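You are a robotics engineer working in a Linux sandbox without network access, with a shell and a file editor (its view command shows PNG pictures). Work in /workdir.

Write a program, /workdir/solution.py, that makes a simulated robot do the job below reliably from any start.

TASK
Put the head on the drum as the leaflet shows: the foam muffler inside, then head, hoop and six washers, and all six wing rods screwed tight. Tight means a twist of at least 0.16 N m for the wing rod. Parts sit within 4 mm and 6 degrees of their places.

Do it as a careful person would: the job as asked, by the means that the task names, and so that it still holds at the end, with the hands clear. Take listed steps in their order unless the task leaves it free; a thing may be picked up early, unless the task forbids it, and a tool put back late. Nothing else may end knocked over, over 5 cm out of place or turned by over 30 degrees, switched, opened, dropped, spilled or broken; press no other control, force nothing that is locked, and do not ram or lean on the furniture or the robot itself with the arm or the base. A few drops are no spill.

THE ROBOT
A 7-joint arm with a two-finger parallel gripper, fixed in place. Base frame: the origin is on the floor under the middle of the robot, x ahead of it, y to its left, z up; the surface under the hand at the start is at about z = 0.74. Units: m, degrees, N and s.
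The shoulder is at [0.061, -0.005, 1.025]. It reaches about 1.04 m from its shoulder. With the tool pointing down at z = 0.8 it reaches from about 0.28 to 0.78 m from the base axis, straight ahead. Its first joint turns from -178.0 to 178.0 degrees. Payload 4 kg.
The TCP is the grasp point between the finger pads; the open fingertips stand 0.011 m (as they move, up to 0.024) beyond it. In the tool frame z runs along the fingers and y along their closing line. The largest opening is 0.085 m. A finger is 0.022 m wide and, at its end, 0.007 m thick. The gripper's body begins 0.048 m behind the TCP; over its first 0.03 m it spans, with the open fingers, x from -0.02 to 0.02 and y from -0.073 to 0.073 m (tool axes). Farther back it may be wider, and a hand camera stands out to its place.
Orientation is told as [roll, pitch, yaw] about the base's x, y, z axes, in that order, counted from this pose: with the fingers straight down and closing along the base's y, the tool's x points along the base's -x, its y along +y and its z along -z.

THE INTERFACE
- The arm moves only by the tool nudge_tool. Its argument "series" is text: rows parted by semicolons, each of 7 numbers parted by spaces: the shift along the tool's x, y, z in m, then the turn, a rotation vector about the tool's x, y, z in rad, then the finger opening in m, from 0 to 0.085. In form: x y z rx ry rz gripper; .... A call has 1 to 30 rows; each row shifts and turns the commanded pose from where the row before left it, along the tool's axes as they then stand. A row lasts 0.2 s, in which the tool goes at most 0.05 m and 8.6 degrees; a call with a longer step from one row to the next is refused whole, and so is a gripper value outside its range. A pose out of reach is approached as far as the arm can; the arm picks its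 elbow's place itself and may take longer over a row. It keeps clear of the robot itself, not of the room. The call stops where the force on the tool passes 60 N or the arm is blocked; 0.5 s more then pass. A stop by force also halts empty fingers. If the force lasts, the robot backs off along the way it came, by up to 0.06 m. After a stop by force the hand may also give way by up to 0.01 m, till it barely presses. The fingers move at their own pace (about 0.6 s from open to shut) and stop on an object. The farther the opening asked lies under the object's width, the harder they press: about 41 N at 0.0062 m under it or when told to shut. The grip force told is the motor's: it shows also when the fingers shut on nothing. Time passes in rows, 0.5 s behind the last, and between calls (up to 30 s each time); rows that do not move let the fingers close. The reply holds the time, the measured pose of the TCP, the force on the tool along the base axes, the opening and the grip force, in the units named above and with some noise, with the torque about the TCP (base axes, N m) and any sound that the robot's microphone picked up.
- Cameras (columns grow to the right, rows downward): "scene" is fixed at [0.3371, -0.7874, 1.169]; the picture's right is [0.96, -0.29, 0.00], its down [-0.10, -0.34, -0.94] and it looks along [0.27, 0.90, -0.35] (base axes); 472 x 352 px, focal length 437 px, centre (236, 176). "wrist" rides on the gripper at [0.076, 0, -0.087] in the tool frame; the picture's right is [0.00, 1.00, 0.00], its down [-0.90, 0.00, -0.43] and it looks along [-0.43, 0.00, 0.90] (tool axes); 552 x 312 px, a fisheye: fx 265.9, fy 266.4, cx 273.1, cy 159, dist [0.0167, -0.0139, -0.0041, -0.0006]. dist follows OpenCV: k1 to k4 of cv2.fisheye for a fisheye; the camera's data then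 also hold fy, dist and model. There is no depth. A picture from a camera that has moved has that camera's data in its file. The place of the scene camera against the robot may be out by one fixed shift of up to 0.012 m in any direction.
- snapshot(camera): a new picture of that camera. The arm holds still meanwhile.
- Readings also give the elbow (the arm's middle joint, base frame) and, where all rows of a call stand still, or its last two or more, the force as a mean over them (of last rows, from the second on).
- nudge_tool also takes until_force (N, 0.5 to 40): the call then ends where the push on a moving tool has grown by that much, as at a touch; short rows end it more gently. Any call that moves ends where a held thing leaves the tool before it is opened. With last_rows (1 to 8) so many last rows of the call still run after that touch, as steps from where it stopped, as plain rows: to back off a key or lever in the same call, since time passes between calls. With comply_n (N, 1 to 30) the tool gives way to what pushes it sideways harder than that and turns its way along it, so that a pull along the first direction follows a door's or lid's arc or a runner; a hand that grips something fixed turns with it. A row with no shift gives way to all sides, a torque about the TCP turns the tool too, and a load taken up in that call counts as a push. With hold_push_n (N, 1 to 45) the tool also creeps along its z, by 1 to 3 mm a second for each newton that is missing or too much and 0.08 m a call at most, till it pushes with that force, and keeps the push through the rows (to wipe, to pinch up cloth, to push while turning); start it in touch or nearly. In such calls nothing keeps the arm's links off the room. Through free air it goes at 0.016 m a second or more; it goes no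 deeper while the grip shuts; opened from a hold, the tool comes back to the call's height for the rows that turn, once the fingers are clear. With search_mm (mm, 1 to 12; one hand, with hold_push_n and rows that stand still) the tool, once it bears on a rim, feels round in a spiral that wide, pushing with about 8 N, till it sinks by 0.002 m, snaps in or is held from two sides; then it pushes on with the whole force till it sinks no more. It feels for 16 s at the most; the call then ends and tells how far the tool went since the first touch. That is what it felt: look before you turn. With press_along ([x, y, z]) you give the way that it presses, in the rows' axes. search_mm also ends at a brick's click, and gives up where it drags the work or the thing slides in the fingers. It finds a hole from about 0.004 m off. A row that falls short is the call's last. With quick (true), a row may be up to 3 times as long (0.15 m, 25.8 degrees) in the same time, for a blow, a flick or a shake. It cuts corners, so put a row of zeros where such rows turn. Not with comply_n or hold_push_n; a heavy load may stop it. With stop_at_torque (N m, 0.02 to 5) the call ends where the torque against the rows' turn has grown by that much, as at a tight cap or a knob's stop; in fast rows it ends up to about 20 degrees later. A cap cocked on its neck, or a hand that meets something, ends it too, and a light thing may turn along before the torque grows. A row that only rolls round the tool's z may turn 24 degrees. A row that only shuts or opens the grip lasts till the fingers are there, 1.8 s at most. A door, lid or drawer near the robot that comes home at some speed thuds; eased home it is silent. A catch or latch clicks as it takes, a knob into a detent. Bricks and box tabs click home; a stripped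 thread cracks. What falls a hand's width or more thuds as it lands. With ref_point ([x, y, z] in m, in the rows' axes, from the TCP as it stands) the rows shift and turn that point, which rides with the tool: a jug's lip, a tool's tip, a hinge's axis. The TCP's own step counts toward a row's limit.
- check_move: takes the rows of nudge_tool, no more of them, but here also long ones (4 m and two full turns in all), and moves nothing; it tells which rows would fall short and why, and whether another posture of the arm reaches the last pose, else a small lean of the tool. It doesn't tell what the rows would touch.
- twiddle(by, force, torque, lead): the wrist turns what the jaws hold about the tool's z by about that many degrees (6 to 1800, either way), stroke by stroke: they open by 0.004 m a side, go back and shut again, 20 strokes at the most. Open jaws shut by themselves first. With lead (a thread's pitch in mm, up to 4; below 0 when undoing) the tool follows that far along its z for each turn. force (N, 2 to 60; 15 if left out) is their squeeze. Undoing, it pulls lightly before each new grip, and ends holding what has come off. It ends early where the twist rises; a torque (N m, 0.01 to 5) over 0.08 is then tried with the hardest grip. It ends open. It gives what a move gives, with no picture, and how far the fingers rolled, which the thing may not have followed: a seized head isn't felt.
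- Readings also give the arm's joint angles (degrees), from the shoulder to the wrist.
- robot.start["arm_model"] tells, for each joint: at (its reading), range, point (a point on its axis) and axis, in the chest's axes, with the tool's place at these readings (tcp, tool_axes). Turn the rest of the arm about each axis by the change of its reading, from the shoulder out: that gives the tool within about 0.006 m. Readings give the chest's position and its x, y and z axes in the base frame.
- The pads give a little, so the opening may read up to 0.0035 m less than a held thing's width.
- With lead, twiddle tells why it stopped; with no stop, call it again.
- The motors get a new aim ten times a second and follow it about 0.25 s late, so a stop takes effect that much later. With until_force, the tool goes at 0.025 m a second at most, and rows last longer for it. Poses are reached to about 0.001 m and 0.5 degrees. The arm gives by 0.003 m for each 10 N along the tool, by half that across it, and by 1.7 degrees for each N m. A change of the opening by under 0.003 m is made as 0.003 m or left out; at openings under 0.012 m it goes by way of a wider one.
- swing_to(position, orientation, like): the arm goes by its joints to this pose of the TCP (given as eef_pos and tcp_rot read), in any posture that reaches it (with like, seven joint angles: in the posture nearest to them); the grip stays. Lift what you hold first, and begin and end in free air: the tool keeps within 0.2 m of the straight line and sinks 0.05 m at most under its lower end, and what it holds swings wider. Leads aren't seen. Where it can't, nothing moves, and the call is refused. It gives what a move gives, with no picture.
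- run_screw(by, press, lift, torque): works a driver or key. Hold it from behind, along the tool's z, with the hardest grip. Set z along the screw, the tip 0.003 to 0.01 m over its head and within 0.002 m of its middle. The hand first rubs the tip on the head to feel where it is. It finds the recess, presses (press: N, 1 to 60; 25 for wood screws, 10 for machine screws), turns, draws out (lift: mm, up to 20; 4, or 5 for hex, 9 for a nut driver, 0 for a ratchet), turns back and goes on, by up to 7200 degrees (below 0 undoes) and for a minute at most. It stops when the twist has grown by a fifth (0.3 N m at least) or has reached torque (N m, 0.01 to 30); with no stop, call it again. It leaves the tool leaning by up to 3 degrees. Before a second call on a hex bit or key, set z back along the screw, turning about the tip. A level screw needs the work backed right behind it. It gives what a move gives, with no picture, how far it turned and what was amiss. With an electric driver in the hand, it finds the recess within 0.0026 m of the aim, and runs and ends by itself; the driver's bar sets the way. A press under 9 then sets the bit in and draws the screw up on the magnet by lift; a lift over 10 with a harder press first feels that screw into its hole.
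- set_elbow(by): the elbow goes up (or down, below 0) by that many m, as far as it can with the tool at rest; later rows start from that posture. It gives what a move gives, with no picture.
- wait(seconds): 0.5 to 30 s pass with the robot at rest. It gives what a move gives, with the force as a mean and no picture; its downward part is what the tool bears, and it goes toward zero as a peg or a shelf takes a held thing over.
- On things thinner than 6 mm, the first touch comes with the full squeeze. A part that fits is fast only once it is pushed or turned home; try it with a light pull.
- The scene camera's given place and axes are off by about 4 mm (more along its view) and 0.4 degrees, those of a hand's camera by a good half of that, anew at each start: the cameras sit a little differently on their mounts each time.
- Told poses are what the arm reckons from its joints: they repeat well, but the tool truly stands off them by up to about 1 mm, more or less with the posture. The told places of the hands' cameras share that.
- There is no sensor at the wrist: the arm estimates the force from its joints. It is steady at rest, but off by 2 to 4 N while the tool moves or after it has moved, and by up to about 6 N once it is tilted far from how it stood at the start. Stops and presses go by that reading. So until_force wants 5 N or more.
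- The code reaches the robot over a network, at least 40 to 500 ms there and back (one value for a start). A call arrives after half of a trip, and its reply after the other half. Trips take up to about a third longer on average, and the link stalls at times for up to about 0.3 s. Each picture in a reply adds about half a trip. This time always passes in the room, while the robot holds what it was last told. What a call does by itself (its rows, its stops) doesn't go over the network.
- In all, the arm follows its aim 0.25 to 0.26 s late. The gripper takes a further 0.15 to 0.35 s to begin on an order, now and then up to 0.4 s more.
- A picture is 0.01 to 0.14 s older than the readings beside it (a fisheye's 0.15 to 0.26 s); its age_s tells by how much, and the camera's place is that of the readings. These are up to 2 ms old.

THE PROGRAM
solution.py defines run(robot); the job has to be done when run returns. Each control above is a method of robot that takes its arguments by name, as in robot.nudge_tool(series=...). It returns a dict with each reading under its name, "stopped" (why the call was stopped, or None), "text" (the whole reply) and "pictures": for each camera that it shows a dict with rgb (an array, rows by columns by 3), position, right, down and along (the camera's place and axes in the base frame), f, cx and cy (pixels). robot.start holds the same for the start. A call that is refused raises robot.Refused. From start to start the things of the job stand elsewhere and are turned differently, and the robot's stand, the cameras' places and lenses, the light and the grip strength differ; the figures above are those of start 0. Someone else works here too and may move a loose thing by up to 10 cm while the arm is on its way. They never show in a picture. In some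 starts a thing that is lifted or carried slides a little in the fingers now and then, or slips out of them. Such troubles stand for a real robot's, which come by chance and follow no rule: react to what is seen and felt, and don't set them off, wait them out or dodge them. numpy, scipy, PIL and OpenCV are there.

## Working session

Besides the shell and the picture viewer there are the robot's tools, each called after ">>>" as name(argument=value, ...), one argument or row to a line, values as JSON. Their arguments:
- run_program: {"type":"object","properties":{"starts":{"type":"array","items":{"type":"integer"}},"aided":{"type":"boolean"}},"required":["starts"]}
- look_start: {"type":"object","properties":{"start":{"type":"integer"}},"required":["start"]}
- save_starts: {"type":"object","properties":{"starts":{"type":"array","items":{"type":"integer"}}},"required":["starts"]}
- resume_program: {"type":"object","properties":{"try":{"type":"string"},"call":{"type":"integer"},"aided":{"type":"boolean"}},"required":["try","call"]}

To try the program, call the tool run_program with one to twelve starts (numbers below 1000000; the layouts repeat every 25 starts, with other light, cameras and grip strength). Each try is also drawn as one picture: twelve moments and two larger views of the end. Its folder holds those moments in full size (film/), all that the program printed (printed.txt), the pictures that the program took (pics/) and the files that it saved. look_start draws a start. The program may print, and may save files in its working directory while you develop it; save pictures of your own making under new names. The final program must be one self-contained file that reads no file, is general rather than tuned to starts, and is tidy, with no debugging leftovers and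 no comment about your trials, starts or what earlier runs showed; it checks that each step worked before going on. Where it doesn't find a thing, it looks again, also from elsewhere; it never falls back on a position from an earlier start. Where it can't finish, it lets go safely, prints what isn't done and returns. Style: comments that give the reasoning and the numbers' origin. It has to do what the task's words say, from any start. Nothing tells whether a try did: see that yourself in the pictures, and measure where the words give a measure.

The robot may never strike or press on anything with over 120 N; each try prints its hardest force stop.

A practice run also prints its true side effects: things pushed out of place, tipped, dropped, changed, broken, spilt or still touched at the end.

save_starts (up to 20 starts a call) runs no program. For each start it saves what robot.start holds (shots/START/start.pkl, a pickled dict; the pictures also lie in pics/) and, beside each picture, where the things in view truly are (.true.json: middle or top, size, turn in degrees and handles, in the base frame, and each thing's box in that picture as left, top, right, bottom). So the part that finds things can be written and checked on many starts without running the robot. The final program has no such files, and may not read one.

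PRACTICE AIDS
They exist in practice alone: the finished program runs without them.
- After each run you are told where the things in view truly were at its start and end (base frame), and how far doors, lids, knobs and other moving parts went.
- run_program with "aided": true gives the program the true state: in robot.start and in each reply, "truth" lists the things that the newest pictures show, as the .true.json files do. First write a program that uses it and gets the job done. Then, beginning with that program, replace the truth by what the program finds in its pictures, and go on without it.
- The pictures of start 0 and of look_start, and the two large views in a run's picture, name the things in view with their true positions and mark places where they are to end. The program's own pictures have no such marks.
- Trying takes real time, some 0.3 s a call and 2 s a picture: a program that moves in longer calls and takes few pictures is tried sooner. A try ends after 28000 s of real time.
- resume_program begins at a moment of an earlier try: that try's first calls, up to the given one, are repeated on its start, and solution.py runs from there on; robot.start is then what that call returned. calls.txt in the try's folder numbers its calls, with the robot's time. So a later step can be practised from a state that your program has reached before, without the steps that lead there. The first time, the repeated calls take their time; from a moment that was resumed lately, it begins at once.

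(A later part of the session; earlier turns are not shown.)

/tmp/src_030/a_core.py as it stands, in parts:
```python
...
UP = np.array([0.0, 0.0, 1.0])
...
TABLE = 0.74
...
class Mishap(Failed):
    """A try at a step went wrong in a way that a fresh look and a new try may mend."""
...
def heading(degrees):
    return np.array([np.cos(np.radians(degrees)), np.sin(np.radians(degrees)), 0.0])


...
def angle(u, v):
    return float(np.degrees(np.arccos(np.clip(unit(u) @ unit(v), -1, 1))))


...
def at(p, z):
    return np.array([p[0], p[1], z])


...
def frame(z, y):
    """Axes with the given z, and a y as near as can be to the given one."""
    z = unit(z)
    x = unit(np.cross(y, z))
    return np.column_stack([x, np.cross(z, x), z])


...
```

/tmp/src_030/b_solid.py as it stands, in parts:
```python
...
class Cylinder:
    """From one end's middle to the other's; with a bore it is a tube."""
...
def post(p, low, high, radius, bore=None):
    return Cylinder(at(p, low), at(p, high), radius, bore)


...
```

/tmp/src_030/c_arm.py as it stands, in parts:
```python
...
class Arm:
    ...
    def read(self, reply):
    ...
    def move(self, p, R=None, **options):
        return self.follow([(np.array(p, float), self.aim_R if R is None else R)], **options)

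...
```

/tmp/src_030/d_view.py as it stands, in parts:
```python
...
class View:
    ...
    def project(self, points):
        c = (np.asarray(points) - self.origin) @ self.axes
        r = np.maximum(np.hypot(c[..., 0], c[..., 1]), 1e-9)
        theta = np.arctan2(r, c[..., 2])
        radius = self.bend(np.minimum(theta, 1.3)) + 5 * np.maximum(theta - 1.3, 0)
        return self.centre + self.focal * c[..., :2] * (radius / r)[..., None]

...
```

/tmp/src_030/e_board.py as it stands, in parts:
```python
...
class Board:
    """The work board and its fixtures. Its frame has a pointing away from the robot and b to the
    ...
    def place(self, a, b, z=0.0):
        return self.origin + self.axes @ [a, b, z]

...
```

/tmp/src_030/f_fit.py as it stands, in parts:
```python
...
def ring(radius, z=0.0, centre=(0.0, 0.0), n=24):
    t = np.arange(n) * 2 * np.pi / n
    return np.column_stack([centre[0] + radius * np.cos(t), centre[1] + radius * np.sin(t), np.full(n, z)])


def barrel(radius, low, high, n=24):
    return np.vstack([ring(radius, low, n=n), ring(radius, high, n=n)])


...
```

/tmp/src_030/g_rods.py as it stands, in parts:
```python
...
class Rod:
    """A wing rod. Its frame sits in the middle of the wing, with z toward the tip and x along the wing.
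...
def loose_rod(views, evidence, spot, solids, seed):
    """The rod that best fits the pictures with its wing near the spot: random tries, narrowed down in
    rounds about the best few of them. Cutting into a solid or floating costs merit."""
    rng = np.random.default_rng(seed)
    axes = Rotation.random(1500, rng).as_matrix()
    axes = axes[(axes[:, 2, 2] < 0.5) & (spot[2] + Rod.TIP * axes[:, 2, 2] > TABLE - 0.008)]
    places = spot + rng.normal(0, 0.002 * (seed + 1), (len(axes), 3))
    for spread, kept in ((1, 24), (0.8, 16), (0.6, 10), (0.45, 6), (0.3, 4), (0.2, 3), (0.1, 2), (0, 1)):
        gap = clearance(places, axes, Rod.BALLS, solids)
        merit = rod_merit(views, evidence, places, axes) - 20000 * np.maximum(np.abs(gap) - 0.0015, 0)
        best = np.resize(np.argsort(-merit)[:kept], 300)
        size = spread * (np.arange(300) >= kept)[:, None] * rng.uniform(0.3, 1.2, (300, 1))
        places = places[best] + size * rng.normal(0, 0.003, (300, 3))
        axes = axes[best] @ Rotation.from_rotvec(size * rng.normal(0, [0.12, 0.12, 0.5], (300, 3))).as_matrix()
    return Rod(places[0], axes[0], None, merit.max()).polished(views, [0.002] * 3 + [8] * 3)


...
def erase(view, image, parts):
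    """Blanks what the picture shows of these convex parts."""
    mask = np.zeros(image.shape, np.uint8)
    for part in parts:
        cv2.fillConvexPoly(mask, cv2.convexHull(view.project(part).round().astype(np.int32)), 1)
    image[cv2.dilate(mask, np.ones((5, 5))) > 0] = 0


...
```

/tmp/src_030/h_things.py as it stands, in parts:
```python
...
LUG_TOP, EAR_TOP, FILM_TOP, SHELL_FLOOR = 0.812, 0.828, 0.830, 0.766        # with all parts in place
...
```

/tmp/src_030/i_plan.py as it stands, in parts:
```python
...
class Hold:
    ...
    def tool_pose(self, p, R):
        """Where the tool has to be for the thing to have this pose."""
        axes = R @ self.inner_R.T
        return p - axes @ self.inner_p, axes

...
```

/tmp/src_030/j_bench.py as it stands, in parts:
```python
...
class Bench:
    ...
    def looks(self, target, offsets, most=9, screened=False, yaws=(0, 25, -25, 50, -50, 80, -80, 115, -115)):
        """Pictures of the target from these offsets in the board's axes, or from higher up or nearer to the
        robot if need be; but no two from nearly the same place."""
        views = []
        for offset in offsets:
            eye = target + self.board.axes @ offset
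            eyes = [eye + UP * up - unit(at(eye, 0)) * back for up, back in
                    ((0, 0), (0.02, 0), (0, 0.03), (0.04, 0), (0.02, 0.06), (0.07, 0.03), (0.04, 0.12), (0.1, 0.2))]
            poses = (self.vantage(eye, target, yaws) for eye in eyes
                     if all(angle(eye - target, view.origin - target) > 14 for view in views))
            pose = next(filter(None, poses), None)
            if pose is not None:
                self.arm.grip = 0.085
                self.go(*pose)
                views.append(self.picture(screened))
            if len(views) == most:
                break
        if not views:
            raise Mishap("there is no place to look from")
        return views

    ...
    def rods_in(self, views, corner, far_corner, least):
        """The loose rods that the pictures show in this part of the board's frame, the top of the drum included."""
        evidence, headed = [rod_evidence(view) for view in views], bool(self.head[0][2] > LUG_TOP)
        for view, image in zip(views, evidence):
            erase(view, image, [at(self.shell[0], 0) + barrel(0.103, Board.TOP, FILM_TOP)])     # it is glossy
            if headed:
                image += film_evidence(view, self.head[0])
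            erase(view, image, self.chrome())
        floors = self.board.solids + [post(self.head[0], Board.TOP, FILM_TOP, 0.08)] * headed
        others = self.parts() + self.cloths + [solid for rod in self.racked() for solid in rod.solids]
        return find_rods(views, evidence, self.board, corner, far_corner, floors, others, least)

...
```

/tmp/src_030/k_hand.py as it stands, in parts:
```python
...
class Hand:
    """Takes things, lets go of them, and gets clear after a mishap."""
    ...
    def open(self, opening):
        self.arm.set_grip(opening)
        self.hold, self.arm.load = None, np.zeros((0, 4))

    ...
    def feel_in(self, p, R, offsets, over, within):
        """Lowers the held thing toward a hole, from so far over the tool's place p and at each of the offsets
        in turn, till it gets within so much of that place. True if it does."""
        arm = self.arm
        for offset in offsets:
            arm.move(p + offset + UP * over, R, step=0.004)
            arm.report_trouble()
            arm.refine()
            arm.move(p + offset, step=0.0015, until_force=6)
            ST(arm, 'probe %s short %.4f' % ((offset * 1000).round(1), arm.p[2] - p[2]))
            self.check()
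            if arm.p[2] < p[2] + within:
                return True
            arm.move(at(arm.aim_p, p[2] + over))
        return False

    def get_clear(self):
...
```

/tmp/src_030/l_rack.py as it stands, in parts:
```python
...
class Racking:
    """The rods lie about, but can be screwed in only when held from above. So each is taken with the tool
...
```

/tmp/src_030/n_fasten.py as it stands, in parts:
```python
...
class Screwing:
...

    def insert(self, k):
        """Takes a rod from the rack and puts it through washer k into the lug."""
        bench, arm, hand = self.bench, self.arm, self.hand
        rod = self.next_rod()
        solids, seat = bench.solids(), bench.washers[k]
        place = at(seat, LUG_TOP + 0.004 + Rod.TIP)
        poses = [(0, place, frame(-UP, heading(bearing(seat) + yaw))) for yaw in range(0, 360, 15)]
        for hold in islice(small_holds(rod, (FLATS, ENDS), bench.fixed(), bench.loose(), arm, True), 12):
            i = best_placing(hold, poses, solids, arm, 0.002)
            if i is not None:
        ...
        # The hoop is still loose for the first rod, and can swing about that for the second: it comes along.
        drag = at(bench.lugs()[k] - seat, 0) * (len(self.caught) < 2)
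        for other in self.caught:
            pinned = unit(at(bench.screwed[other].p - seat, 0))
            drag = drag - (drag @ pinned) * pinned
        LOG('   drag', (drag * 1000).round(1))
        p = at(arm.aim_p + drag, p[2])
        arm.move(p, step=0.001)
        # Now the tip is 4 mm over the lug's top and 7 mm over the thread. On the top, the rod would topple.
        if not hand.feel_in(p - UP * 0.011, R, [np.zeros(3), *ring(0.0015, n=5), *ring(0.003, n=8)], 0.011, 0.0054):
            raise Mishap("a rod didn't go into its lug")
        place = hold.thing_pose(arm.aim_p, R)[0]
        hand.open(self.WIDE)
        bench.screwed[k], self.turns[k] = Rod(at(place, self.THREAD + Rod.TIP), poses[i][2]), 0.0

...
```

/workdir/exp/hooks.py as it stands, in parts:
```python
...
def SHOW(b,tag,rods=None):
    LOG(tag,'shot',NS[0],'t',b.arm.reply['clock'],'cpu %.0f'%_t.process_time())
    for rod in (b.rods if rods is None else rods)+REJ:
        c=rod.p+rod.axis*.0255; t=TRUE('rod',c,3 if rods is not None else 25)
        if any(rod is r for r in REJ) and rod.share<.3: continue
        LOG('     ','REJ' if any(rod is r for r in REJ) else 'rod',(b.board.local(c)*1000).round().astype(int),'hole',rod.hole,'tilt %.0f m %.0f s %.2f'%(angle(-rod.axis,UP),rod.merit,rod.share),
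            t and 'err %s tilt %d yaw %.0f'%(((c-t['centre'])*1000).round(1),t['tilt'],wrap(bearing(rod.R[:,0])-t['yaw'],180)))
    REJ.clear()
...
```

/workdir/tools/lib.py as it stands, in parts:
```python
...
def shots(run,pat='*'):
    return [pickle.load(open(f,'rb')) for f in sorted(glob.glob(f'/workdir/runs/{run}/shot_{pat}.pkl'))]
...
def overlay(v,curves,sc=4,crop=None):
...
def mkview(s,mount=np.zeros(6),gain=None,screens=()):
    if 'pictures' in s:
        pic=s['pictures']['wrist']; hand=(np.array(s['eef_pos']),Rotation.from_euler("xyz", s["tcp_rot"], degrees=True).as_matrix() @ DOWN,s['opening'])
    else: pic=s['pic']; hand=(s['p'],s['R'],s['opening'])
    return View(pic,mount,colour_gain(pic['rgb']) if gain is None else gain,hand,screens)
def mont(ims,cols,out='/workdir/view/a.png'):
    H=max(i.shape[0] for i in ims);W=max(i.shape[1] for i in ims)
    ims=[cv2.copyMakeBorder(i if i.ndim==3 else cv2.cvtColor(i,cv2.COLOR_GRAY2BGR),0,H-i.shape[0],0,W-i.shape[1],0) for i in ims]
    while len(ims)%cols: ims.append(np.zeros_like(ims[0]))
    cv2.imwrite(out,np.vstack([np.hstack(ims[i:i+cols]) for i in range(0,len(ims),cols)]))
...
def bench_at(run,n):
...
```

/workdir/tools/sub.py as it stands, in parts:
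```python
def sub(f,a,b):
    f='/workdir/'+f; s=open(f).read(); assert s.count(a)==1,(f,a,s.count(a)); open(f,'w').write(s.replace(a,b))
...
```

View /workdir/view/a.png

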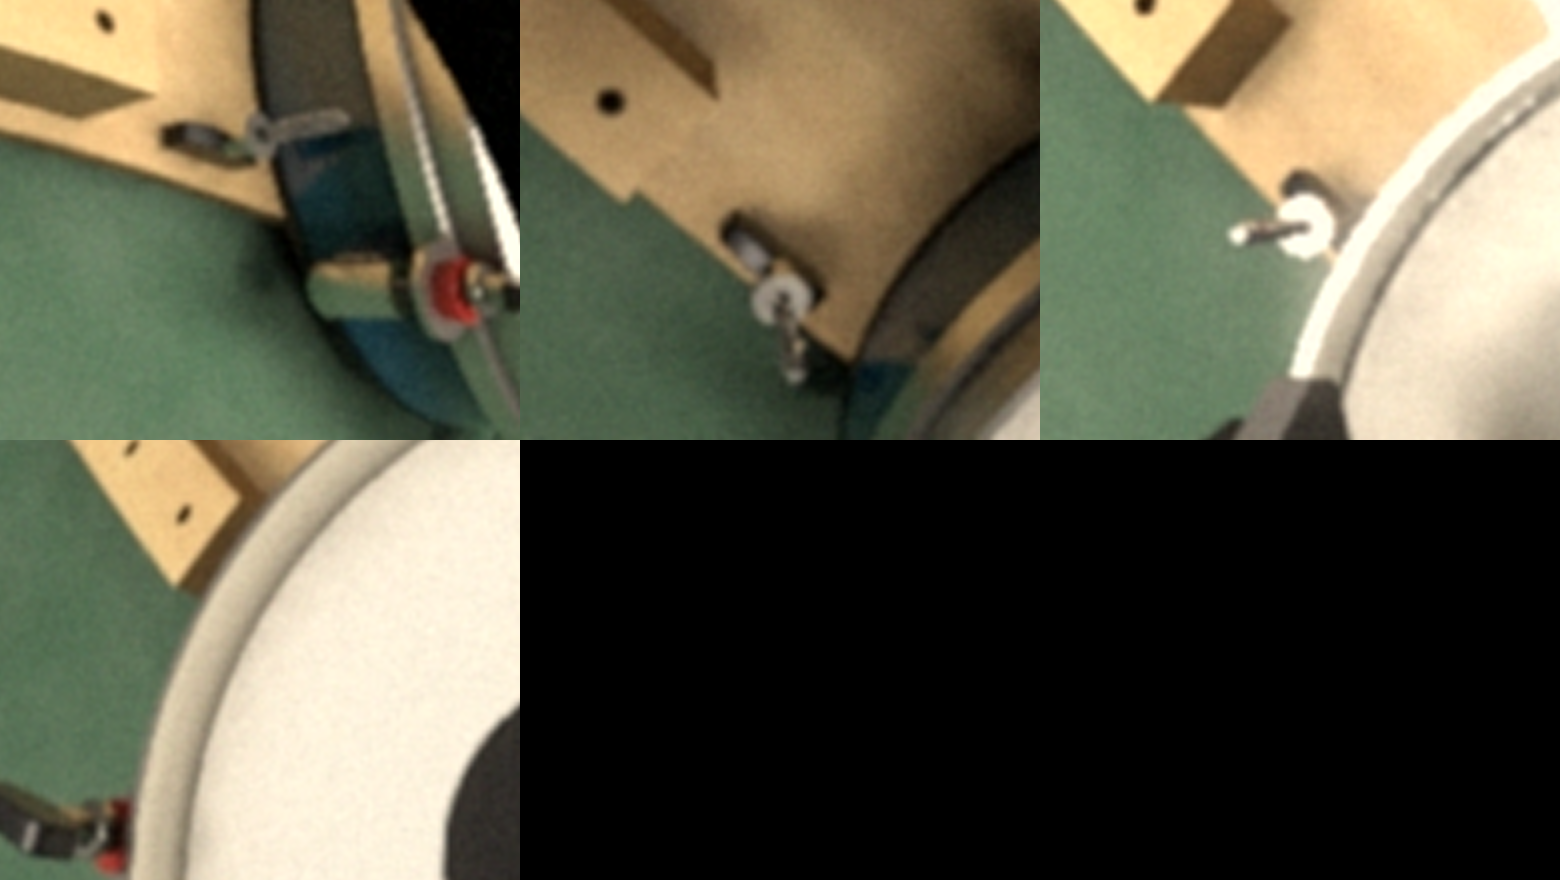

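```bash
cd /workdir && cat src/d_view.py | sed -n 1,157p; python3 - <<'EOF'
exec(open('/workdir/tools/lib.py').read())
ims=[]
for n in (211,212,213):
    s=shots('030_start230','%03d'%n)[0]; v=mkview(s,s['mount'],s['gain']); b=Board(*s['board'])
    c=b.place(-.186,-.096,.756); u=v.project(c)
    ims.append(overlay(v,[c[None]],2,(u[0],u[1],260,200)))
for n in (211,212,213):
    s=shots('030_start230','%03d'%n)[0]; v=mkview(s,s['mount'],s['gain']); b=Board(*s['board'])
    c=b.place(-.186,-.096,.756); u=v.project(c); v.rgb=np.dstack([v.rod*255]*3)
    ims.append(overlay(v,[c[None]],2,(u[0],u[1],260,200)))
mont(ims,3)
EOF
```

```text
# ---------------------------------------------------------------------------- pictures

class View:
    """A picture of the hand's fisheye camera. `mount` is what is known of the camera's seat error,
    a shift (m) and a turn (rad) in its own axes; `gain` takes out the colour cast; `hand` is the
    tool's pose and opening; `screens` are solids that hide what is behind them."""

    def __init__(self, picture, mount, gain, hand, screens=()):
        self.rgb = np.asarray(picture["rgb"], np.float32) * np.float32(gain)
        self.height, self.width = self.rgb.shape[:2]
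        told = np.column_stack([picture["right"], picture["down"], picture["along"]])
        self.told_axes = Rotation.from_matrix(told).as_matrix()
        self.told_origin = np.array(picture["position"], float)
        self.focal = np.array([picture["f"], picture.get("fy", picture["f"])])
        self.centre = np.array([picture["cx"], picture["cy"]])
        self.k = np.array(picture["dist"], float)
        self.seat(mount)
        self.screens = screens
        self.free = self.clear_of_hand(*hand)
        self.smooth = cv2.GaussianBlur(self.rgb, (0, 0), 0.7)
        # Logarithms make colours and contrasts the same in light and shade; the 8 tames the noise in the dark.
        self.log = np.log(self.smooth + 8)
        self.warm = self.log[..., 0] - self.log[..., 1]
        self.blue = self.log[..., 2] - self.log[..., 1]

    def clear_of_hand(self, p, R, opening):
        """The pixels that show neither the fingers nor the lens's black corners."""
        rows, columns = np.mgrid[:self.height, :self.width]
        off_axis = np.hypot(columns - self.centre[0], rows - self.centre[1]) / self.focal[0]
        free = (off_axis < 1.08).astype(np.uint8)
        balls = hand_shape(round(opening, 3))
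        for side in (-1, 1):
            finger = balls[(side * balls[:, 1] > opening / 2 - 1e-3) & (balls[:, 2] > -0.06)]
            for part in (finger[finger[:, 3] == 0], finger[finger[:, 2] < tip_reach(opening) - 0.037]):
                outline = cv2.convexHull(self.project(p + part[:, :3] @ R.T).astype(np.int32))
                cv2.fillConvexPoly(free, outline, 0)
        return cv2.erode(free, np.ones((13, 13)), borderValue=0).astype(np.float32)

    def seat(self, mount):
        self.origin = self.told_origin + self.told_axes @ mount[:3]
        self.axes = self.told_axes @ Rotation.from_rotvec(mount[3:6]).as_matrix()

    def bend(self, theta):
        t = theta * theta
        return theta * (1 + t * (self.k[0] + t * (self.k[1] + t * (self.k[2] + t * self.k[3]))))

    def project(self, points):
        c = (np.asarray(points) - self.origin) @ self.axes
        r = np.maximum(np.hypot(c[..., 0], c[..., 1]), 1e-9)
        theta = np.arctan2(r, c[..., 2])
        radius = self.bend(np.minimum(theta, 1.3)) + 5 * np.maximum(theta - 1.3, 0)
        return self.centre + self.focal * c[..., :2] * (radius / r)[..., None]

    def rays(self, pixels):
        m = (np.asarray(pixels, float) - self.centre) / self.focal
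        radius = np.maximum(np.hypot(m[..., 0], m[..., 1]), 1e-9)
        theta = radius.copy()
        for _ in range(6):
            theta = np.minimum(theta + radius - self.bend(theta), 1.4)
        c = np.concatenate([m * (np.sin(theta) / radius)[..., None], np.cos(theta)[..., None]], -1)
        return c @ self.axes.T

    def on_level(self, pixels, z):
        d = self.rays(pixels)
        return self.origin + d * ((z - self.origin[2]) / np.minimum(d[..., 2], -1e-3))[..., None]

    def sample(self, image, pixels):
        """The image's values at these pixels, interpolated; zero outside."""
        flat = np.asarray(pixels, np.float32).reshape(-1, 2)
        padded = np.zeros((len(flat) // 1000 + 1, 1000, 2), np.float32)     # OpenCV wants a picture's shape
        padded.reshape(-1, 2)[:len(flat)] = flat
        values = cv2.remap(np.asarray(image, np.float32), padded, None, cv2.INTER_LINEAR)
        return values.reshape(-1, *image.shape[2:])[:len(flat)].reshape(np.shape(pixels)[:-1] + image.shape[2:])

    @cached_property
    def depth(self):
        """How far off each pixel's sight line meets a screen, as far as 1 m; 0 where the hand is."""
        rows, columns = np.mgrid[:self.height:2, :self.width:2] + 0.5
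        rays = self.rays(np.dstack([columns, rows]))
        depth = np.min([np.ones(rows.shape)] + [solid.entry(self.origin, rays) for solid in self.screens], 0)
        return np.float32(depth).repeat(2, 0).repeat(2, 1)[:self.height, :self.width] * self.free

    def shows(self, points, pixels):
        """Which of the points are in the picture, and hidden neither by the hand nor by a screen."""
        return np.linalg.norm(points - self.origin, axis=-1) < self.sample(self.depth, pixels) + 0.004

    # Colour classes, as log(red / green) and log(blue / green) after the cast is taken out:
    # table -0.21, -0.24; wood 0.18, -0.35; foam 0.13, -0.65; washers 0.9, -0.2; shirt 0.6, -0.5.
    @cached_property
    def red(self):
        return np.minimum(self.warm + self.blue, 0.45) * (self.blue < 0.2)

    @cached_property
    def dark(self):
        return -self.log[..., 1]

    @cached_property
    def dusky(self):
        """High for black and for the grey sheen of a wing's top; low for white and for all colours."""
        value = self.smooth.max(2)
        neutral = np.maximum(np.minimum((self.greyness - 0.1) / 0.12, (0.4 - self.warm) / 0.15), (60 - value) / 20)
        return np.clip(neutral, 0, 1) * np.clip(1.1 - value / 230, 0, 1)

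    @cached_property
    def greyness(self):
        """Zero for the table, for wood and for their blends; 0.3 for black, white and steel."""
        return self.blue + 0.316 + 0.244 * self.warm

    @cached_property
    def steel(self):
        return np.clip((self.greyness - 0.13) / 0.1, -1, 1)

    @cached_property
    def foam(self):
        yellow = np.minimum((-self.blue - 1.3 * self.warm - 0.25) / 0.15, (self.warm + 0.06) / 0.06)
        return np.clip(yellow, 0, 1)

    @cached_property
    def cloth(self):
        return np.float32(self.warm > 0.42)

    @cached_property
    def rod(self):
        """How much each pixel looks like part of a wing rod (0 to 1): greyer than the ground about it, as
        black as only a wing is, or a thin warm streak, the steel shank, on the green table."""
        grey = self.greyness
        ground = np.float32((self.green() | self.wood()) & (self.free > 0) & (grey < 0.16))
        usual = cv2.GaussianBlur(grey * ground, (0, 0), 12) / (cv2.GaussianBlur(ground, (0, 0), 12) + 1e-4)
        value = self.smooth.max(2)
        light = np.median(value[ground > 0]) if ground.any() else 100
        dent = cv2.morphologyEx(self.log[..., 1], cv2.MORPH_BLACKHAT, np.ones((29, 29)))
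        black = np.maximum(np.minimum((dent - 0.3) / 0.4, (0.45 - value / light) / 0.15),
                           np.minimum((dent - 0.85) / 0.25, (0.75 - value / light) / 0.15))
        behind = cv2.morphologyEx(self.warm, cv2.MORPH_OPEN, np.ones((13, 13)))
        streak = (self.warm - behind - 0.06) / 0.12 * (behind < -0.08)
        rod = np.maximum((grey - usual - 0.03) / 0.12, streak) * (self.warm < 0.45)     # no washer or cloth
        rod = np.clip(np.maximum(rod, black), 0, 1)
        # Anything too wide for a wing is something else: the drum head, a cloth, the floor.
        wide = cv2.morphologyEx(cv2.blur(rod, (5, 5)), cv2.MORPH_OPEN, np.ones((45, 45)))
        return np.clip(rod - cv2.dilate(wide, np.ones((9, 9))), 0, 1) * (self.blue < 0.2)

    def green(self):
        return (self.warm < -0.08) & (self.blue < -0.08)

    def wood(self):
        return (self.warm > 0.05) & (self.warm < 0.36) & (self.blue < -0.18) & (self.blue > -0.52)


def colour_gain(rgb):
    """Channel gains that give the green table its usual colour."""
    pixels = cv2.blur(np.asarray(rgb, np.float32), (5, 5)).reshape(-1, 3)
    table = pixels[(pixels[:, 1] > 1.1 * pixels[:, [0, 2]].max(1)) & (pixels[:, 1] > 60)]
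    if len(table) < 2000:
        return np.ones(3)
    return np.array([0.795, 1.0, 0.77]) / np.median(table / table[:, 1:2], axis=0)
```

View /workdir/view/a.png

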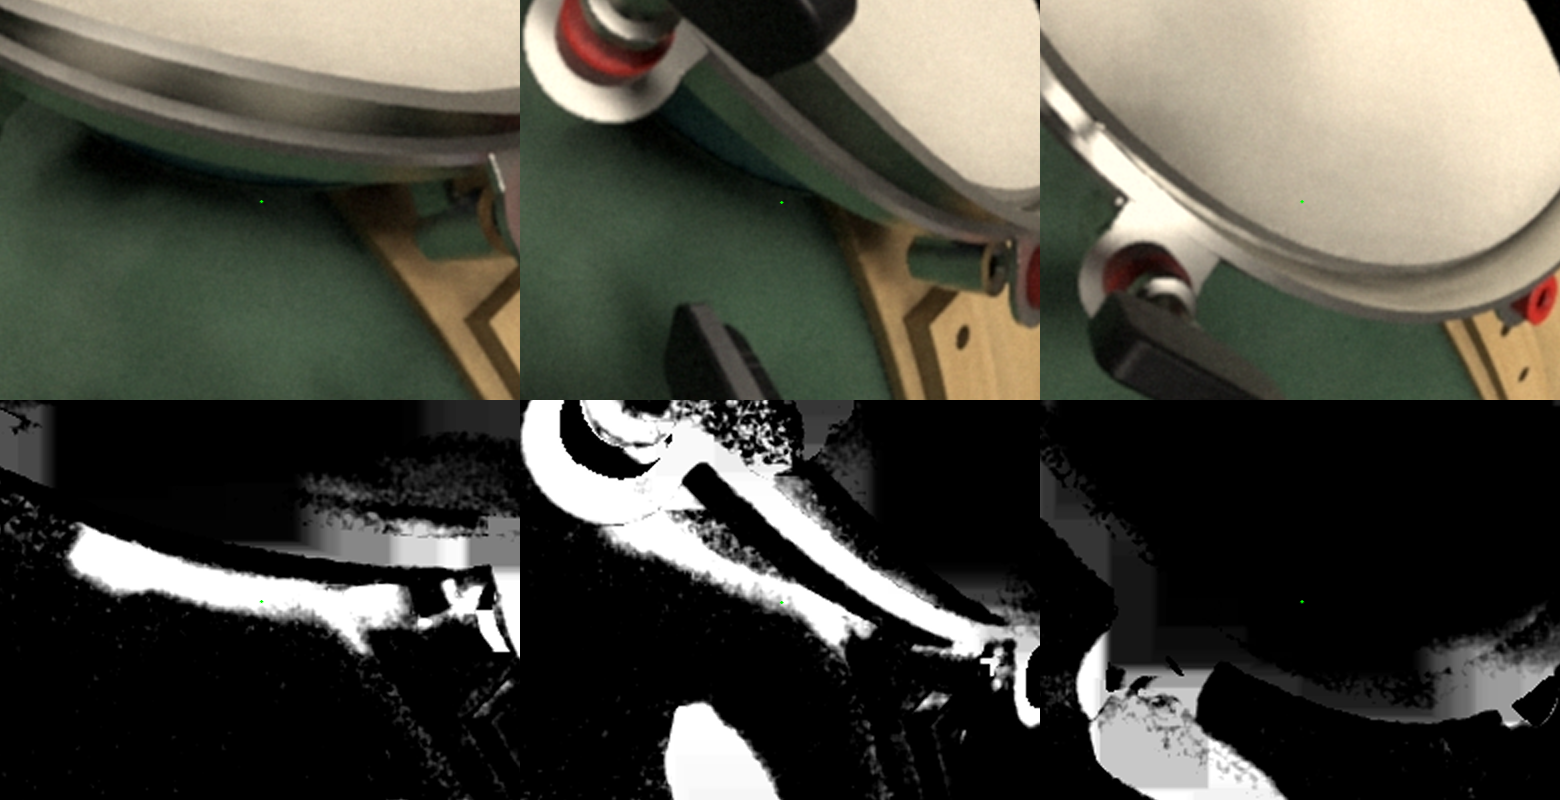

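```bash
cd /workdir && cat > /tmp/e1.py <<'EOF'
exec(open('/workdir/tools/sub.py').read())
sub('src/g_rods.py',"""    axes = axes[(axes[:, 2, 2] < 0.5) & (spot[2] + Rod.TIP * axes[:, 2, 2] > TABLE - 0.008)]
""","""    rise = axes[:, 2, 2]        # its tip may point down or a little up, or it may stand on its wing
    axes = axes[((rise < 0.5) | (rise > 0.9)) & (spot[2] + Rod.TIP * rise > TABLE - 0.008)]
""")
sub('src/j_bench.py',"""            erase(view, image, [at(self.shell[0], 0) + barrel(0.103, Board.TOP, FILM_TOP)])     # it is glossy
""","""            erase(view, image, [at(self.shell[0], 0) + barrel(0.103, TABLE, FILM_TOP)])     # its gloss and its shadow
""")
sub('src/k_hand.py',"""        for offset in offsets:
            arm.move(p + offset + UP * over, R, step=0.004)
""","""        for offset in offsets:
            if arm.aim_p[2] < p[2] + over - 0.001:
                arm.move(at(arm.aim_p, p[2] + over))
            arm.move(p + offset + UP * over, R, step=0.004)
""")
sub('src/k_hand.py',"""                return True
            arm.move(at(arm.aim_p, p[2] + over))
        return False
""","""                return True
        return False
""")
sub('src/n_fasten.py',"""        # Now the tip is 4 mm over the lug's top and 7 mm over the thread. On the top, the rod would topple.
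        if not hand.feel_in(p - UP * 0.011, R, [np.zeros(3), *ring(0.0015, n=5), *ring(0.003, n=8)], 0.011, 0.0054):
            raise Mishap("a rod didn't go into its lug")
""","""        self.find_thread(p - UP * 0.011, R)
""")
sub('src/n_fasten.py',"""    def insert(self, k):
""","""    def find_thread(self, p, R):
        \"\"\"Lowers the rod, which is through its washer, toward the tool's place p, 4 mm short of which it should
        meet the thread. On the lug's top, 3 mm higher, it would topple; but it may as well have slid by that
        much in the fingers. So an early stop is compared with stops round about, as far as the hoop gives.\"\"\"
        hand, straight = self.hand, [np.zeros(3)]
        around = [*ring(0.0015, n=4), *ring(0.003, n=7)][:11 if len(self.caught) < 2 else 4]
        if not (hand.feel_in(p, R, straight, 0.011, 0.0054)
                or hand.feel_in(p, R, around, 0.011, self.arm.p[2] - p[2] - 0.002)):
            hand.feel_in(p, R, straight, 0.011, 0)

    def insert(self, k):
""")
EOF
python3 /tmp/e1.py; python3 - <<'EOF'
exec(open('/workdir/tools/lib.py').read())
b,s=bench_at('030_start230',210)
S=[shots('030_start230','%03d'%n)[0] for n in range(200,211)]
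scr=list(b.board.solids)+[post(b.shell[0], Board.TOP, 0.829, 0.1015),Cylinder(b.head[0] - 0.013 * b.head[1][:, 2], b.head[0], 0.107)]
V=[mkview(s,s['mount'],s['gain'],scr) for s in S]
TRUTH.extend(s['truth'] for s in S)
b.screwed={i:Rod(at(t['centre'],t['centre'][2]+.0255),frame(-UP,heading(t['yaw']))) for i,t in enumerate(t for t in S[0]['truth']+S[8]['truth'] if 'rod' in t['name'] and t['centre'][2]>.83)}
b.rods=b.rods_in(V,(-0.35, -0.25), (0.03, 0.55),250)
SHOW(b,'x')
pickle.dump([(r.p,r.R) for r in b.rods],open('/tmp/rods.pkl','wb'))
import time; t=time.time()
rk=Racking(Hand(b))
for r in list(b.rods):
  for force in (False,True):
    plan=rk.plan(r,force); print(plan and (plan[0].width,angle(plan[0].R[:,2],-UP),plan[1],plan[2][0],angle(plan[0].tool_pose(*plan[2])[1][:,2],-UP)),time.time()-t)
EOF
```

```text
x shot 0 t 0.0 cpu 11
      rod [-153  108  788] hole None tilt 179 m 115 s 0.77 err [-0.  -0.9  2. ] tilt 180 yaw 1
      REJ [ -29 -133  768] hole None tilt 100 m 78 s 0.43 err [ 20.7  -7.  -70.8] tilt 0 yaw -18
      REJ [-151 -131  765] hole None tilt 99 m 64 s 0.57 err [-66.7 -91.8 -74. ] tilt 0 yaw -9
      REJ [-152 -136  762] hole None tilt 92 m 66 s 0.49 err [-64.1 -96.3 -77.1] tilt 0 yaw -34
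      REJ [ -28 -132  765] hole None tilt 85 m 82 s 0.38 err [ 20.8  -5.9 -73.8] tilt 0 yaw -45
      REJ [-252  490  772] hole None tilt 162 m 77 s 0.35 err [-340.2  199.2  -14.4] tilt 180 yaw 68
(0.0045, 0.9910154200645815, None, array([0.3835, 0.2342, 0.7589]), 76.02071517251251) 54.81831216812134
(0.0045, 0.9910154200645815, None, array([0.3835, 0.2342, 0.7589]), 76.02071517251251) 103.94034266471863
```

```bash
cd /workdir && python3 - <<'EOF'
import glob,re,numpy as np
rows=[]
for f in sorted(glob.glob('runs/02[6-8]_*/log.txt')+glob.glob('runs/030_*/log.txt')):
    L=open(f).read().split('\n')
    for a,b in zip(L,L[1:]):
        m=re.match(r'\s+washer tilt ([\d.]+) share ([\d.]+)',a); n=re.match(r"\s+ear (\d) shot (\d+) washer-ear \[(.*?)\] ([\d.]+).*'true washer', array\(\[(.*?)\]\), (\d+)\)",b)
        if m and n: rows.append((f[5:17],int(n[2]),float(m[1]),float(m[2]),np.hypot(*map(float,n[3].split())),int(n[6]),float(n[5].split(',')[2])))
print(len(rows))
ok=[r for r in rows if r[5]<3 and r[6]<-0.4]
print('seated',len(ok),'tilt pct',np.percentile([r[2] for r in ok],[50,90,99,100]),'share',np.percentile([r[3] for r in ok],[0,1,10,50]),'off',np.percentile([r[4] for r in ok],[50,90,99,100]))
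for r in rows:
    bad=not(r[5]<3 and r[6]<-0.4); judged=r[2]<12 and r[3]>.68 and r[4]<5
    if bad or not judged: print(r,'BAD' if bad else 'ok','-> seated' if judged else '')
EOF
```

```text
363
seated 301 tilt pct [2.3 4.4 6.4 7.9] share [0.72 0.76 0.82 0.89] off [1.17046999 2.30867928 4.20119031 5.57314992]
('027_start155', 37, 2.1, 1.0, np.float64(1.5132745950421556), 1, 1.5) BAD -> seated
('027_start156', 35, 2.2, 0.89, np.float64(5.762811813689564), 180, 1.5) BAD 
('027_start156', 36, 1.4, 0.69, np.float64(5.240229002629561), 180, 1.5) BAD 
('027_start156', 39, 2.6, 0.85, np.float64(5.73149195236284), 180, 1.5) BAD 
('027_start156', 58, 8.2, 0.74, np.float64(1.140175425099138), 22, 0.5) BAD -> seated
('027_start173', 35, 3.5, 0.8, np.float64(7.787810988975014), 180, 1.5) BAD 
('027_start173', 36, 1.4, 0.86, np.float64(6.841052550594828), 180, 1.5) BAD 
('027_start173', 39, 2.5, 0.8, np.float64(8.000624975587844), 180, 1.5) BAD 
('027_start173', 43, 2.7, 0.84, np.float64(8.036168241145777), 180, 1.5) BAD 
('027_start173', 44, 3.2, 0.77, np.float64(7.051950084905593), 180, 1.5) BAD 
('027_start173', 47, 4.5, 0.81, np.float64(8.127115109311545), 180, 1.5) BAD 
('027_start173', 60, 11.9, 0.67, np.float64(0.7615773105863908), 25, 0.5) BAD 
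('027_start173', 61, 13.4, 0.72, np.float64(0.5099019513592785), 25, 0.5) BAD 
('027_start173', 64, 12.8, 0.68, np.float64(0.58309518948453), 25, 0.5) BAD 
('028_start175', 110, 2.3, 0.63, np.float64(9.315041599477697), 47, 3.5) BAD 
('028_start175', 111, 2.8, 0.59, np.float64(9.57183368012629), 47, 3.5) BAD 
('028_start175', 114, 8.6, 0.57, np.float64(9.192388155425117), 47, 3.5) BAD 
('028_start175', 118, 14.5, 0.36, np.float64(11.636150566231084), 46, 2.5) BAD 
('028_start175', 119, 10.2, 0.54, np.float64(12.33085560697229), 46, 2.5) BAD 
('028_start175', 122, 9.1, 0.58, np.float64(9.7082439194738), 46, 2.5) BAD 
('028_start175', 126, 9.1, 0.52, np.float64(15.14760707174569), 47, 17.5) BAD 
('028_start175', 127, 10.4, 0.56, np.float64(14.054536634126364), 47, 17.5) BAD 
('028_start175', 130, 9.6, 0.56, np.float64(14.572576985557497), 47, 17.5) BAD 
('028_start175', 134, 6.7, 0.54, np.float64(14.436065946094871), 47, 17.5) BAD 
('028_start175', 135, 4.1, 0.57, np.float64(12.700393694685216), 47, 17.5) BAD 
('028_start175', 138, 8.4, 0.6, np.float64(13.583077707206126), 47, 17.5) BAD 
('028_start175', 142, 7.6, 0.53, np.float64(13.305637902783918), 47, 17.5) BAD 
('028_start175', 143, 7.3, 0.56, np.float64(11.886967653695368), 47, 17.5) BAD 
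('028_start175', 146, 6.6, 0.61, np.float64(13.86578522839583), 47, 17.5) BAD 
('028_start175', 157, 3.5, 0.51, np.float64(4.580392996239515), 43, 14.5) BAD 
('028_start175', 164, 4.4, 0.59, np.float64(3.920459156782532), 42, 14.5) BAD 
('028_start175', 165, 1.1, 0.45, np.float64(4.9396356140913875), 42, 14.5) BAD 
('028_start175', 168, 2.3, 0.32, np.float64(4.455333881989093), 42, 14.5) BAD 
('028_start186', 101, 2.4, 0.92, np.float64(7.788452991448302), 0, 1.5) BAD 
('028_start186', 102, 4.7, 0.85, np.float64(8.099382692526634), 0, 1.5) BAD 
('028_start186', 105, 4.6, 0.88, np.float64(8.222530024268686), 0, 1.5) BAD 
('028_start186', 109, 3.5, 0.9, np.float64(8.10246875958186), 0, 1.5) BAD 
('028_start186', 110, 5.4, 0.82, np.float64(9.075791976461337), 0, 1.5) BAD 
('028_start186', 113, 2.0, 0.91, np.float64(7.962411694957753), 0, 1.5) BAD 
('028_start186', 117, 5.2, 0.91, np.float64(8.634813257969162), 0, 1.5) BAD 
('028_start186', 118, 4.9, 0.82, np.float64(8.697700845625814), 0, 1.5) BAD 
('028_start186', 121, 4.3, 0.89, np.float64(8.2), 0, 1.5) BAD 
('028_start186', 125, 3.4, 0.89, np.float64(8.2), 0, 1.5) BAD 
('028_start186', 126, 6.9, 0.79, np.float64(8.91852005660132), 0, 1.5) BAD 
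('028_start186', 129, 2.2, 0.91, np.float64(8.590692637965812), 0, 1.5) BAD 
('028_start186', 133, 4.2, 0.89, np.float64(8.709764635166671), 0, 1.5) BAD 
('028_start186', 134, 4.2, 0.84, np.float64(9.677293009927931), 0, 1.5) BAD 
('028_start186', 137, 3.0, 0.9, np.float64(8.246211251235321), 0, 1.5) BAD 
('028_start186', 141, 3.6, 0.86, np.float64(8.64002314811714), 0, 1.5) BAD 
('028_start186', 142, 5.1, 0.85, np.float64(8.91852005660132), 0, 1.5) BAD 
('028_start186', 145, 2.8, 0.88, np.float64(8.256512580987204), 0, 1.5) BAD 
('030_start219', 129, 1.7, 0.69, np.float64(3.88329756778952), 22, 0.5) BAD -> seated
('030_start222', 107, 4.4, 0.87, np.float64(7.432361670424818), 0, 1.5) BAD 
('030_start222', 108, 4.4, 0.91, np.float64(6.400781202322104), 0, 1.5) BAD 
('030_start222', 111, 3.6, 0.9, np.float64(6.5), 0, 1.5) BAD 
('030_start222', 122, 17.4, 0.78, np.float64(3.280243893371345), 21, 0.5) BAD 
('030_start222', 123, 4.7, 0.71, np.float64(3.721558813185679), 21, 0.5) BAD -> seated
('030_start222', 125, 1.1, 0.83, np.float64(9.30859817588019), 0, 1.5) BAD 
('030_start222', 126, 5.0, 0.87, np.float64(8.50411665018772), 0, 1.5) BAD 
('030_start222', 129, 1.7, 0.77, np.float64(8.558621384311845), 0, 1.5) BAD 
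('030_start222', 195, 18.6, 0.72, np.float64(1.9026297590440446), 25, 0.5) BAD 
('030_start222', 196, 9.9, 0.76, np.float64(1.9235384061671343), 25, 0.5) BAD -> seated
('030_start230', 123, 3.4, 0.82, np.float64(5.573149917237109), 0, -1.5) ok 
('030_start230', 124, 1.3, 0.89, np.float64(5.024937810560445), 0, -1.5) ok 
```

```bash
cd /workdir && grep -n -B7 -A1 "MISHAP" runs/030_start226/log.txt | cut -c1-230 | head -90
```

```text
48-      REJ [-166  354  818] hole None tilt 133 m 45 s 0.38 err [15.2 18.8 70.2] tilt 79 yaw 76
49-      REJ [-85 244 775] hole None tilt 47 m 93 s 0.32 err [ 8.3 22.2 14.4] tilt 96 yaw -17
50-      REJ [-91 236 777] hole None tilt 51 m 77 s 0.39 err [ 2.  14.6 15.8] tilt 96 yaw -36
51-      REJ [-93 252 786] hole None tilt 56 m 49 s 0.34 err [-0.2 30.6 24.8] tilt 96 yaw -45
52-PLAN w 0.0045 lean 23 theta 90 cam 1.0 way [0. 0. 1.] inner [-0.0355  0.      0.0234] hole None heading -14  cpu 38
53-   down floor 0.0021 off [-0.0007 -0.0003 -0.0006] | p [0.4665 0.3618 0.769 ] err [-0.7 -0.3 -0.6] F [-0.6 -2.1 -0.5] op 0.0147 0.1 q [ 43  47 -14 101  59  34   8] t 266.6  
54-   shut | p [0.4668 0.3631 0.77  ] err [-0.4  1.   0.4] F [-0.6 -1.   1.2] op 0.0 34.0 q [ 43  47 -14 101  59  34   8] t 268.1  
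55:MISHAP the fingers missed a thing t 271.6
56-   rows 25 False gave [  7.  40. -37. 122.  80.  11. -47.] plan [ 30.  33.  -5. 123. 105. -10. -77.] elbow [ 14.  37. -26. 123.  58.   4. -26.] plan [ 30.  33.  -5. 123. 105. -10. -77.] 2.2s
--
161-   lifted | p [0.4633 0.3622 0.8388] err [ 0.4 -0.1 -0.1] F [-0.3  0.2 -1.1] op 0.0049 40.7 q [ 46  35   5 102  -3  26  64] t 750.3  
162-study shot 76 t 774.0 cpu 107
163-      rod [-103  476  747] hole None tilt 96 m 398 s 0.56 err [-0.1  0.3 -0.1] tilt 96 yaw -0
164-      REJ [-60 438 752] hole None tilt 84 m 52 s 0.31 err [ 43.1 -37.8   5. ] tilt 96 yaw -1
165-      REJ [-64 438 752] hole None tilt 83 m 50 s 0.33 err [ 38.9 -37.9   5.2] tilt 96 yaw 1
166-      REJ [-36 438 753] hole None tilt 86 m 47 s 0.36 err [ 67.3 -37.4   6.1] tilt 96 yaw -52
167-PLAN w 0.0045 lean 16 theta 90 cam 1.0 way [0. 0. 1.] inner [-0.0395 -0.      0.0224] hole None heading -15 crowded cpu 110
168:MISHAP the move was stopped: stopped in row 27: the arm was blocked; the commanded pose is now the measured one t 789.5
169:MISHAP the move was stopped: stopped in row 4: the force on the tool passed its limit at 60 N (the readings are from after the stop); the commanded pose is now the measured one t 795.9
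170:MISHAP the move was stopped: stopped in row 4: the force on the tool passed its limit at 60 N (the readings are from after the stop); the commanded pose is now the measured one t 800.8
171-study shot 79 t 824.3 cpu 117
--
173-      REJ [-59 438 753] hole None tilt 86 m 53 s 0.36 err [ 43.7 -37.8   5.8] tilt 96 yaw -11
174-      REJ [-58 438 753] hole None tilt 86 m 52 s 0.33 err [ 44.5 -37.7   5.7] tilt 96 yaw -8
175-      REJ [-60 438 753] hole None tilt 80 m 52 s 0.33 err [ 42.9 -37.7   6.3] tilt 96 yaw 10
176-      REJ [-38 438 753] hole None tilt 86 m 47 s 0.36 err [ 65.3 -37.6   5.6] tilt 96 yaw -54
177-PLAN w 0.0045 lean 16 theta 90 cam 1.0 way [0. 0. 1.] inner [-0.0395 -0.      0.0234] hole None heading -15 crowded cpu 120
178-   down floor 0.0038 off [-0.0003 -0.0001 -0.0007] | p [0.5494 0.4796 0.7701] err [-0.3 -0.1 -0.7] F [-0.6 -0.1  0.2] op 0.0147 0.1 q [ 33  74 -18  32   1  79 173] t 845.0  
179-   shut | p [0.5495 0.4797 0.7716] err [-0.2  0.   0.8] F [-1.9 -0.2  3.2] op 0.0 33.6 q [ 33  74 -18  32   1  79 173] t 846.5  
180:MISHAP the fingers missed a thing t 849.5
181-study shot 82 t 872.4 cpu 125
182-      rod [-102  476  747] hole None tilt 96 m 391 s 0.56 err [-0.3  0.1 -0.1] tilt 96 yaw 0
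183-      REJ [-59 438 753] hole None tilt 83 m 54 s 0.33 err [ 42.7 -37.7   6.1] tilt 96 yaw -3
184-      REJ [-28 438 752] hole None tilt 86 m 45 s 0.37 err [ 73.8 -37.6   5.5] tilt 96 yaw -55
185-      REJ [-61 439 755] hole None tilt 77 m 51 s 0.31 err [ 41.2 -36.9   8.2] tilt 96 yaw 16
186-      REJ [-36 438 753] hole None tilt 86 m 50 s 0.37 err [ 66.4 -37.6   5.8] tilt 96 yaw -56
187-PLAN w 0.0045 lean 16 theta 90 cam 1.0 way [0. 0. 1.] inner [-0.0375  0.      0.0214] hole None heading -110 crowded cpu 128
188:MISHAP the move was stopped: stopped in row 22: the force on the tool passed its limit at 62 N (the readings are from after the stop); the commanded pose is now the measured one t 886.2
189-study shot 85 t 911.9 cpu 133
190-      rod [-102  476  747] hole None tilt 96 m 391 s 0.51 err [-0.1 -0.  -0.1] tilt 96 yaw 1
191-      REJ [-60 438 752] hole None tilt 83 m 51 s 0.33 err [ 42.3 -37.8   5.1] tilt 96 yaw 1
192-      REJ [-21 438 752] hole None tilt 85 m 43 s 0.37 err [ 80.8 -38.1   4.9] tilt 96 yaw -60
193-PLAN w 0.0045 lean 16 theta 90 cam 1.0 way [0. 0. 1.] inner [-0.0375  0.      0.0214] hole None heading -110 crowded cpu 135
194:MISHAP the move was stopped: stopped in row 27: the arm was blocked (hand on something outside); the commanded pose is now the measured one t 926.1
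195:MISHAP the move was stopped: stopped in row 6: the arm was blocked (hand on something outside); the commanded pose is now the measured one t 932.4
196:MISHAP the move was stopped: stopped in row 3: the force on the tool passed its limit at 60 N (the readings are from after the stop); the commanded pose is now the measured one t 937.0
197-study shot 88 t 962.4 cpu 141
198-      rod [-102  476  747] hole None tilt 96 m 390 s 0.60 err [ 0.   0.1 -0.1] tilt 96 yaw 0
199-      REJ [-54 438 752] hole None tilt 83 m 48 s 0.32 err [ 47.8 -37.9   4.9] tilt 96 yaw 2
200-      REJ [-25 438 753] hole None tilt 82 m 37 s 0.36 err [ 76.6 -37.9   5.6] tilt 96 yaw -67
201-      REJ [-59 438 752] hole None tilt 80 m 52 s 0.31 err [ 43.4 -38.1   4.7] tilt 96 yaw 8
202-PLAN w 0.0045 lean 16 theta 90 cam 1.0 way [0. 0. 1.] inner [-0.0395 -0.      0.0234] hole None heading -15 crowded cpu 144
203:MISHAP the move was stopped: stopped in row 27: the arm was blocked (hand on something outside); the commanded pose is now the measured one t 977.2
204:MISHAP the move was stopped: stopped in row 4: the force on the tool passed its limit at 60 N (the readings are from after the stop); the commanded pose is now the measured one t 983.1
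205:MISHAP the move was stopped: stopped in row 4: the force on the tool passed its limit at 60 N (the readings are from after the stop); the commanded pose is now the measured one t 987.8
206:MISHAP the move was stopped: stopped in row 4: the force on the tool passed its limit at 60 N (the readings are from after the stop); the commanded pose is now the measured one t 992.7
207-study shot 91 t 1016.5 cpu 151
--
209-      REJ [-55 438 753] hole None tilt 87 m 47 s 0.35 err [ 47.  -37.4   5.9] tilt 96 yaw -21
210-      REJ [-58 438 752] hole None tilt 83 m 47 s 0.32 err [ 43.8 -37.8   5.1] tilt 96 yaw 2
211-      REJ [-33 438 752] hole None tilt 86 m 44 s 0.35 err [ 68.7 -37.7   5.4] tilt 96 yaw -56
212-PLAN w 0.0045 lean 16 theta 90 cam 1.0 way [0. 0. 1.] inner [-0.0395 -0.      0.0234] hole None heading -110 crowded cpu 154
213-   SWING [ 36.  71. -11.  19.  -5.  96. 175.] -> [ 28.  64. -52.  26.  30. 101. 164.] 4s goal [ 29.  77. -55.  24.  37.  91. 167.]
214-   down floor 0.0038 off [-0.0003  0.0001 -0.0007] | p [0.5511 0.4794 0.7701] err [-0.3  0.1 -0.7] F [-1.9  0.2  0.5] op 0.0147 0.1 q [ 29  79 -48  28  32  84 168] t 1041.2  
215-   shut | p [0.551  0.4793 0.7719] err [-0.4 -0.   1.1] F [-2.4 -0.6  2.6] op 0.0 35.2 q [ 29  79 -48  28  32  84 168] t 1042.5  
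216:MISHAP the fingers missed a thing t 1045.6
217-   rows 25 False gave [ 15.  63. -47.  38.  18.  83.  77.] plan [ 15.  63. -47.  39.  17.  83.  77.] elbow [ 15.  63. -45.  38.  16.  83.  78.] plan [ 22.  58. -17.  39. -10.  82.  88.] 2.0s
218-study shot 94 t 1070.0 cpu 160
219-      rod [-100  475  747] hole None tilt 96 m 394 s 0.57 err [ 0.7  0.4 -0.1] tilt 96 yaw 0
220-      REJ [-53 438 752] hole None tilt 79 m 50 s 0.35 err [ 47.5 -37.    5.4] tilt 96 yaw 2
221-      REJ [-57 438 753] hole None tilt 82 m 53 s 0.34 err [ 44.  -37.    5.6] tilt 96 yaw -4
222-      REJ [-37 438 752] hole None tilt 86 m 51 s 0.36 err [ 63.6 -37.    5.2] tilt 96 yaw -60
223-PLAN w 0.0045 lean 16 theta 90 cam 1.0 way [0. 0. 1.] inner [-0.0395  0.      0.0224] hole None heading -110 crowded cpu 162
224:MISHAP the move was stopped: stopped in row 26: the arm was blocked; the commanded pose is now the measured one t 1084.5
225-   rows 25 False gave [ 16.  55. -55.  28.  21. 100.  72.] plan [ 15.  56. -57.  28.  23. 101.  72.] elbow [ 16.  55. -54.  28.  19. 100.  73.] plan [ 23.  50. -15.  29. -13. 100.  83.] 2.3s
```

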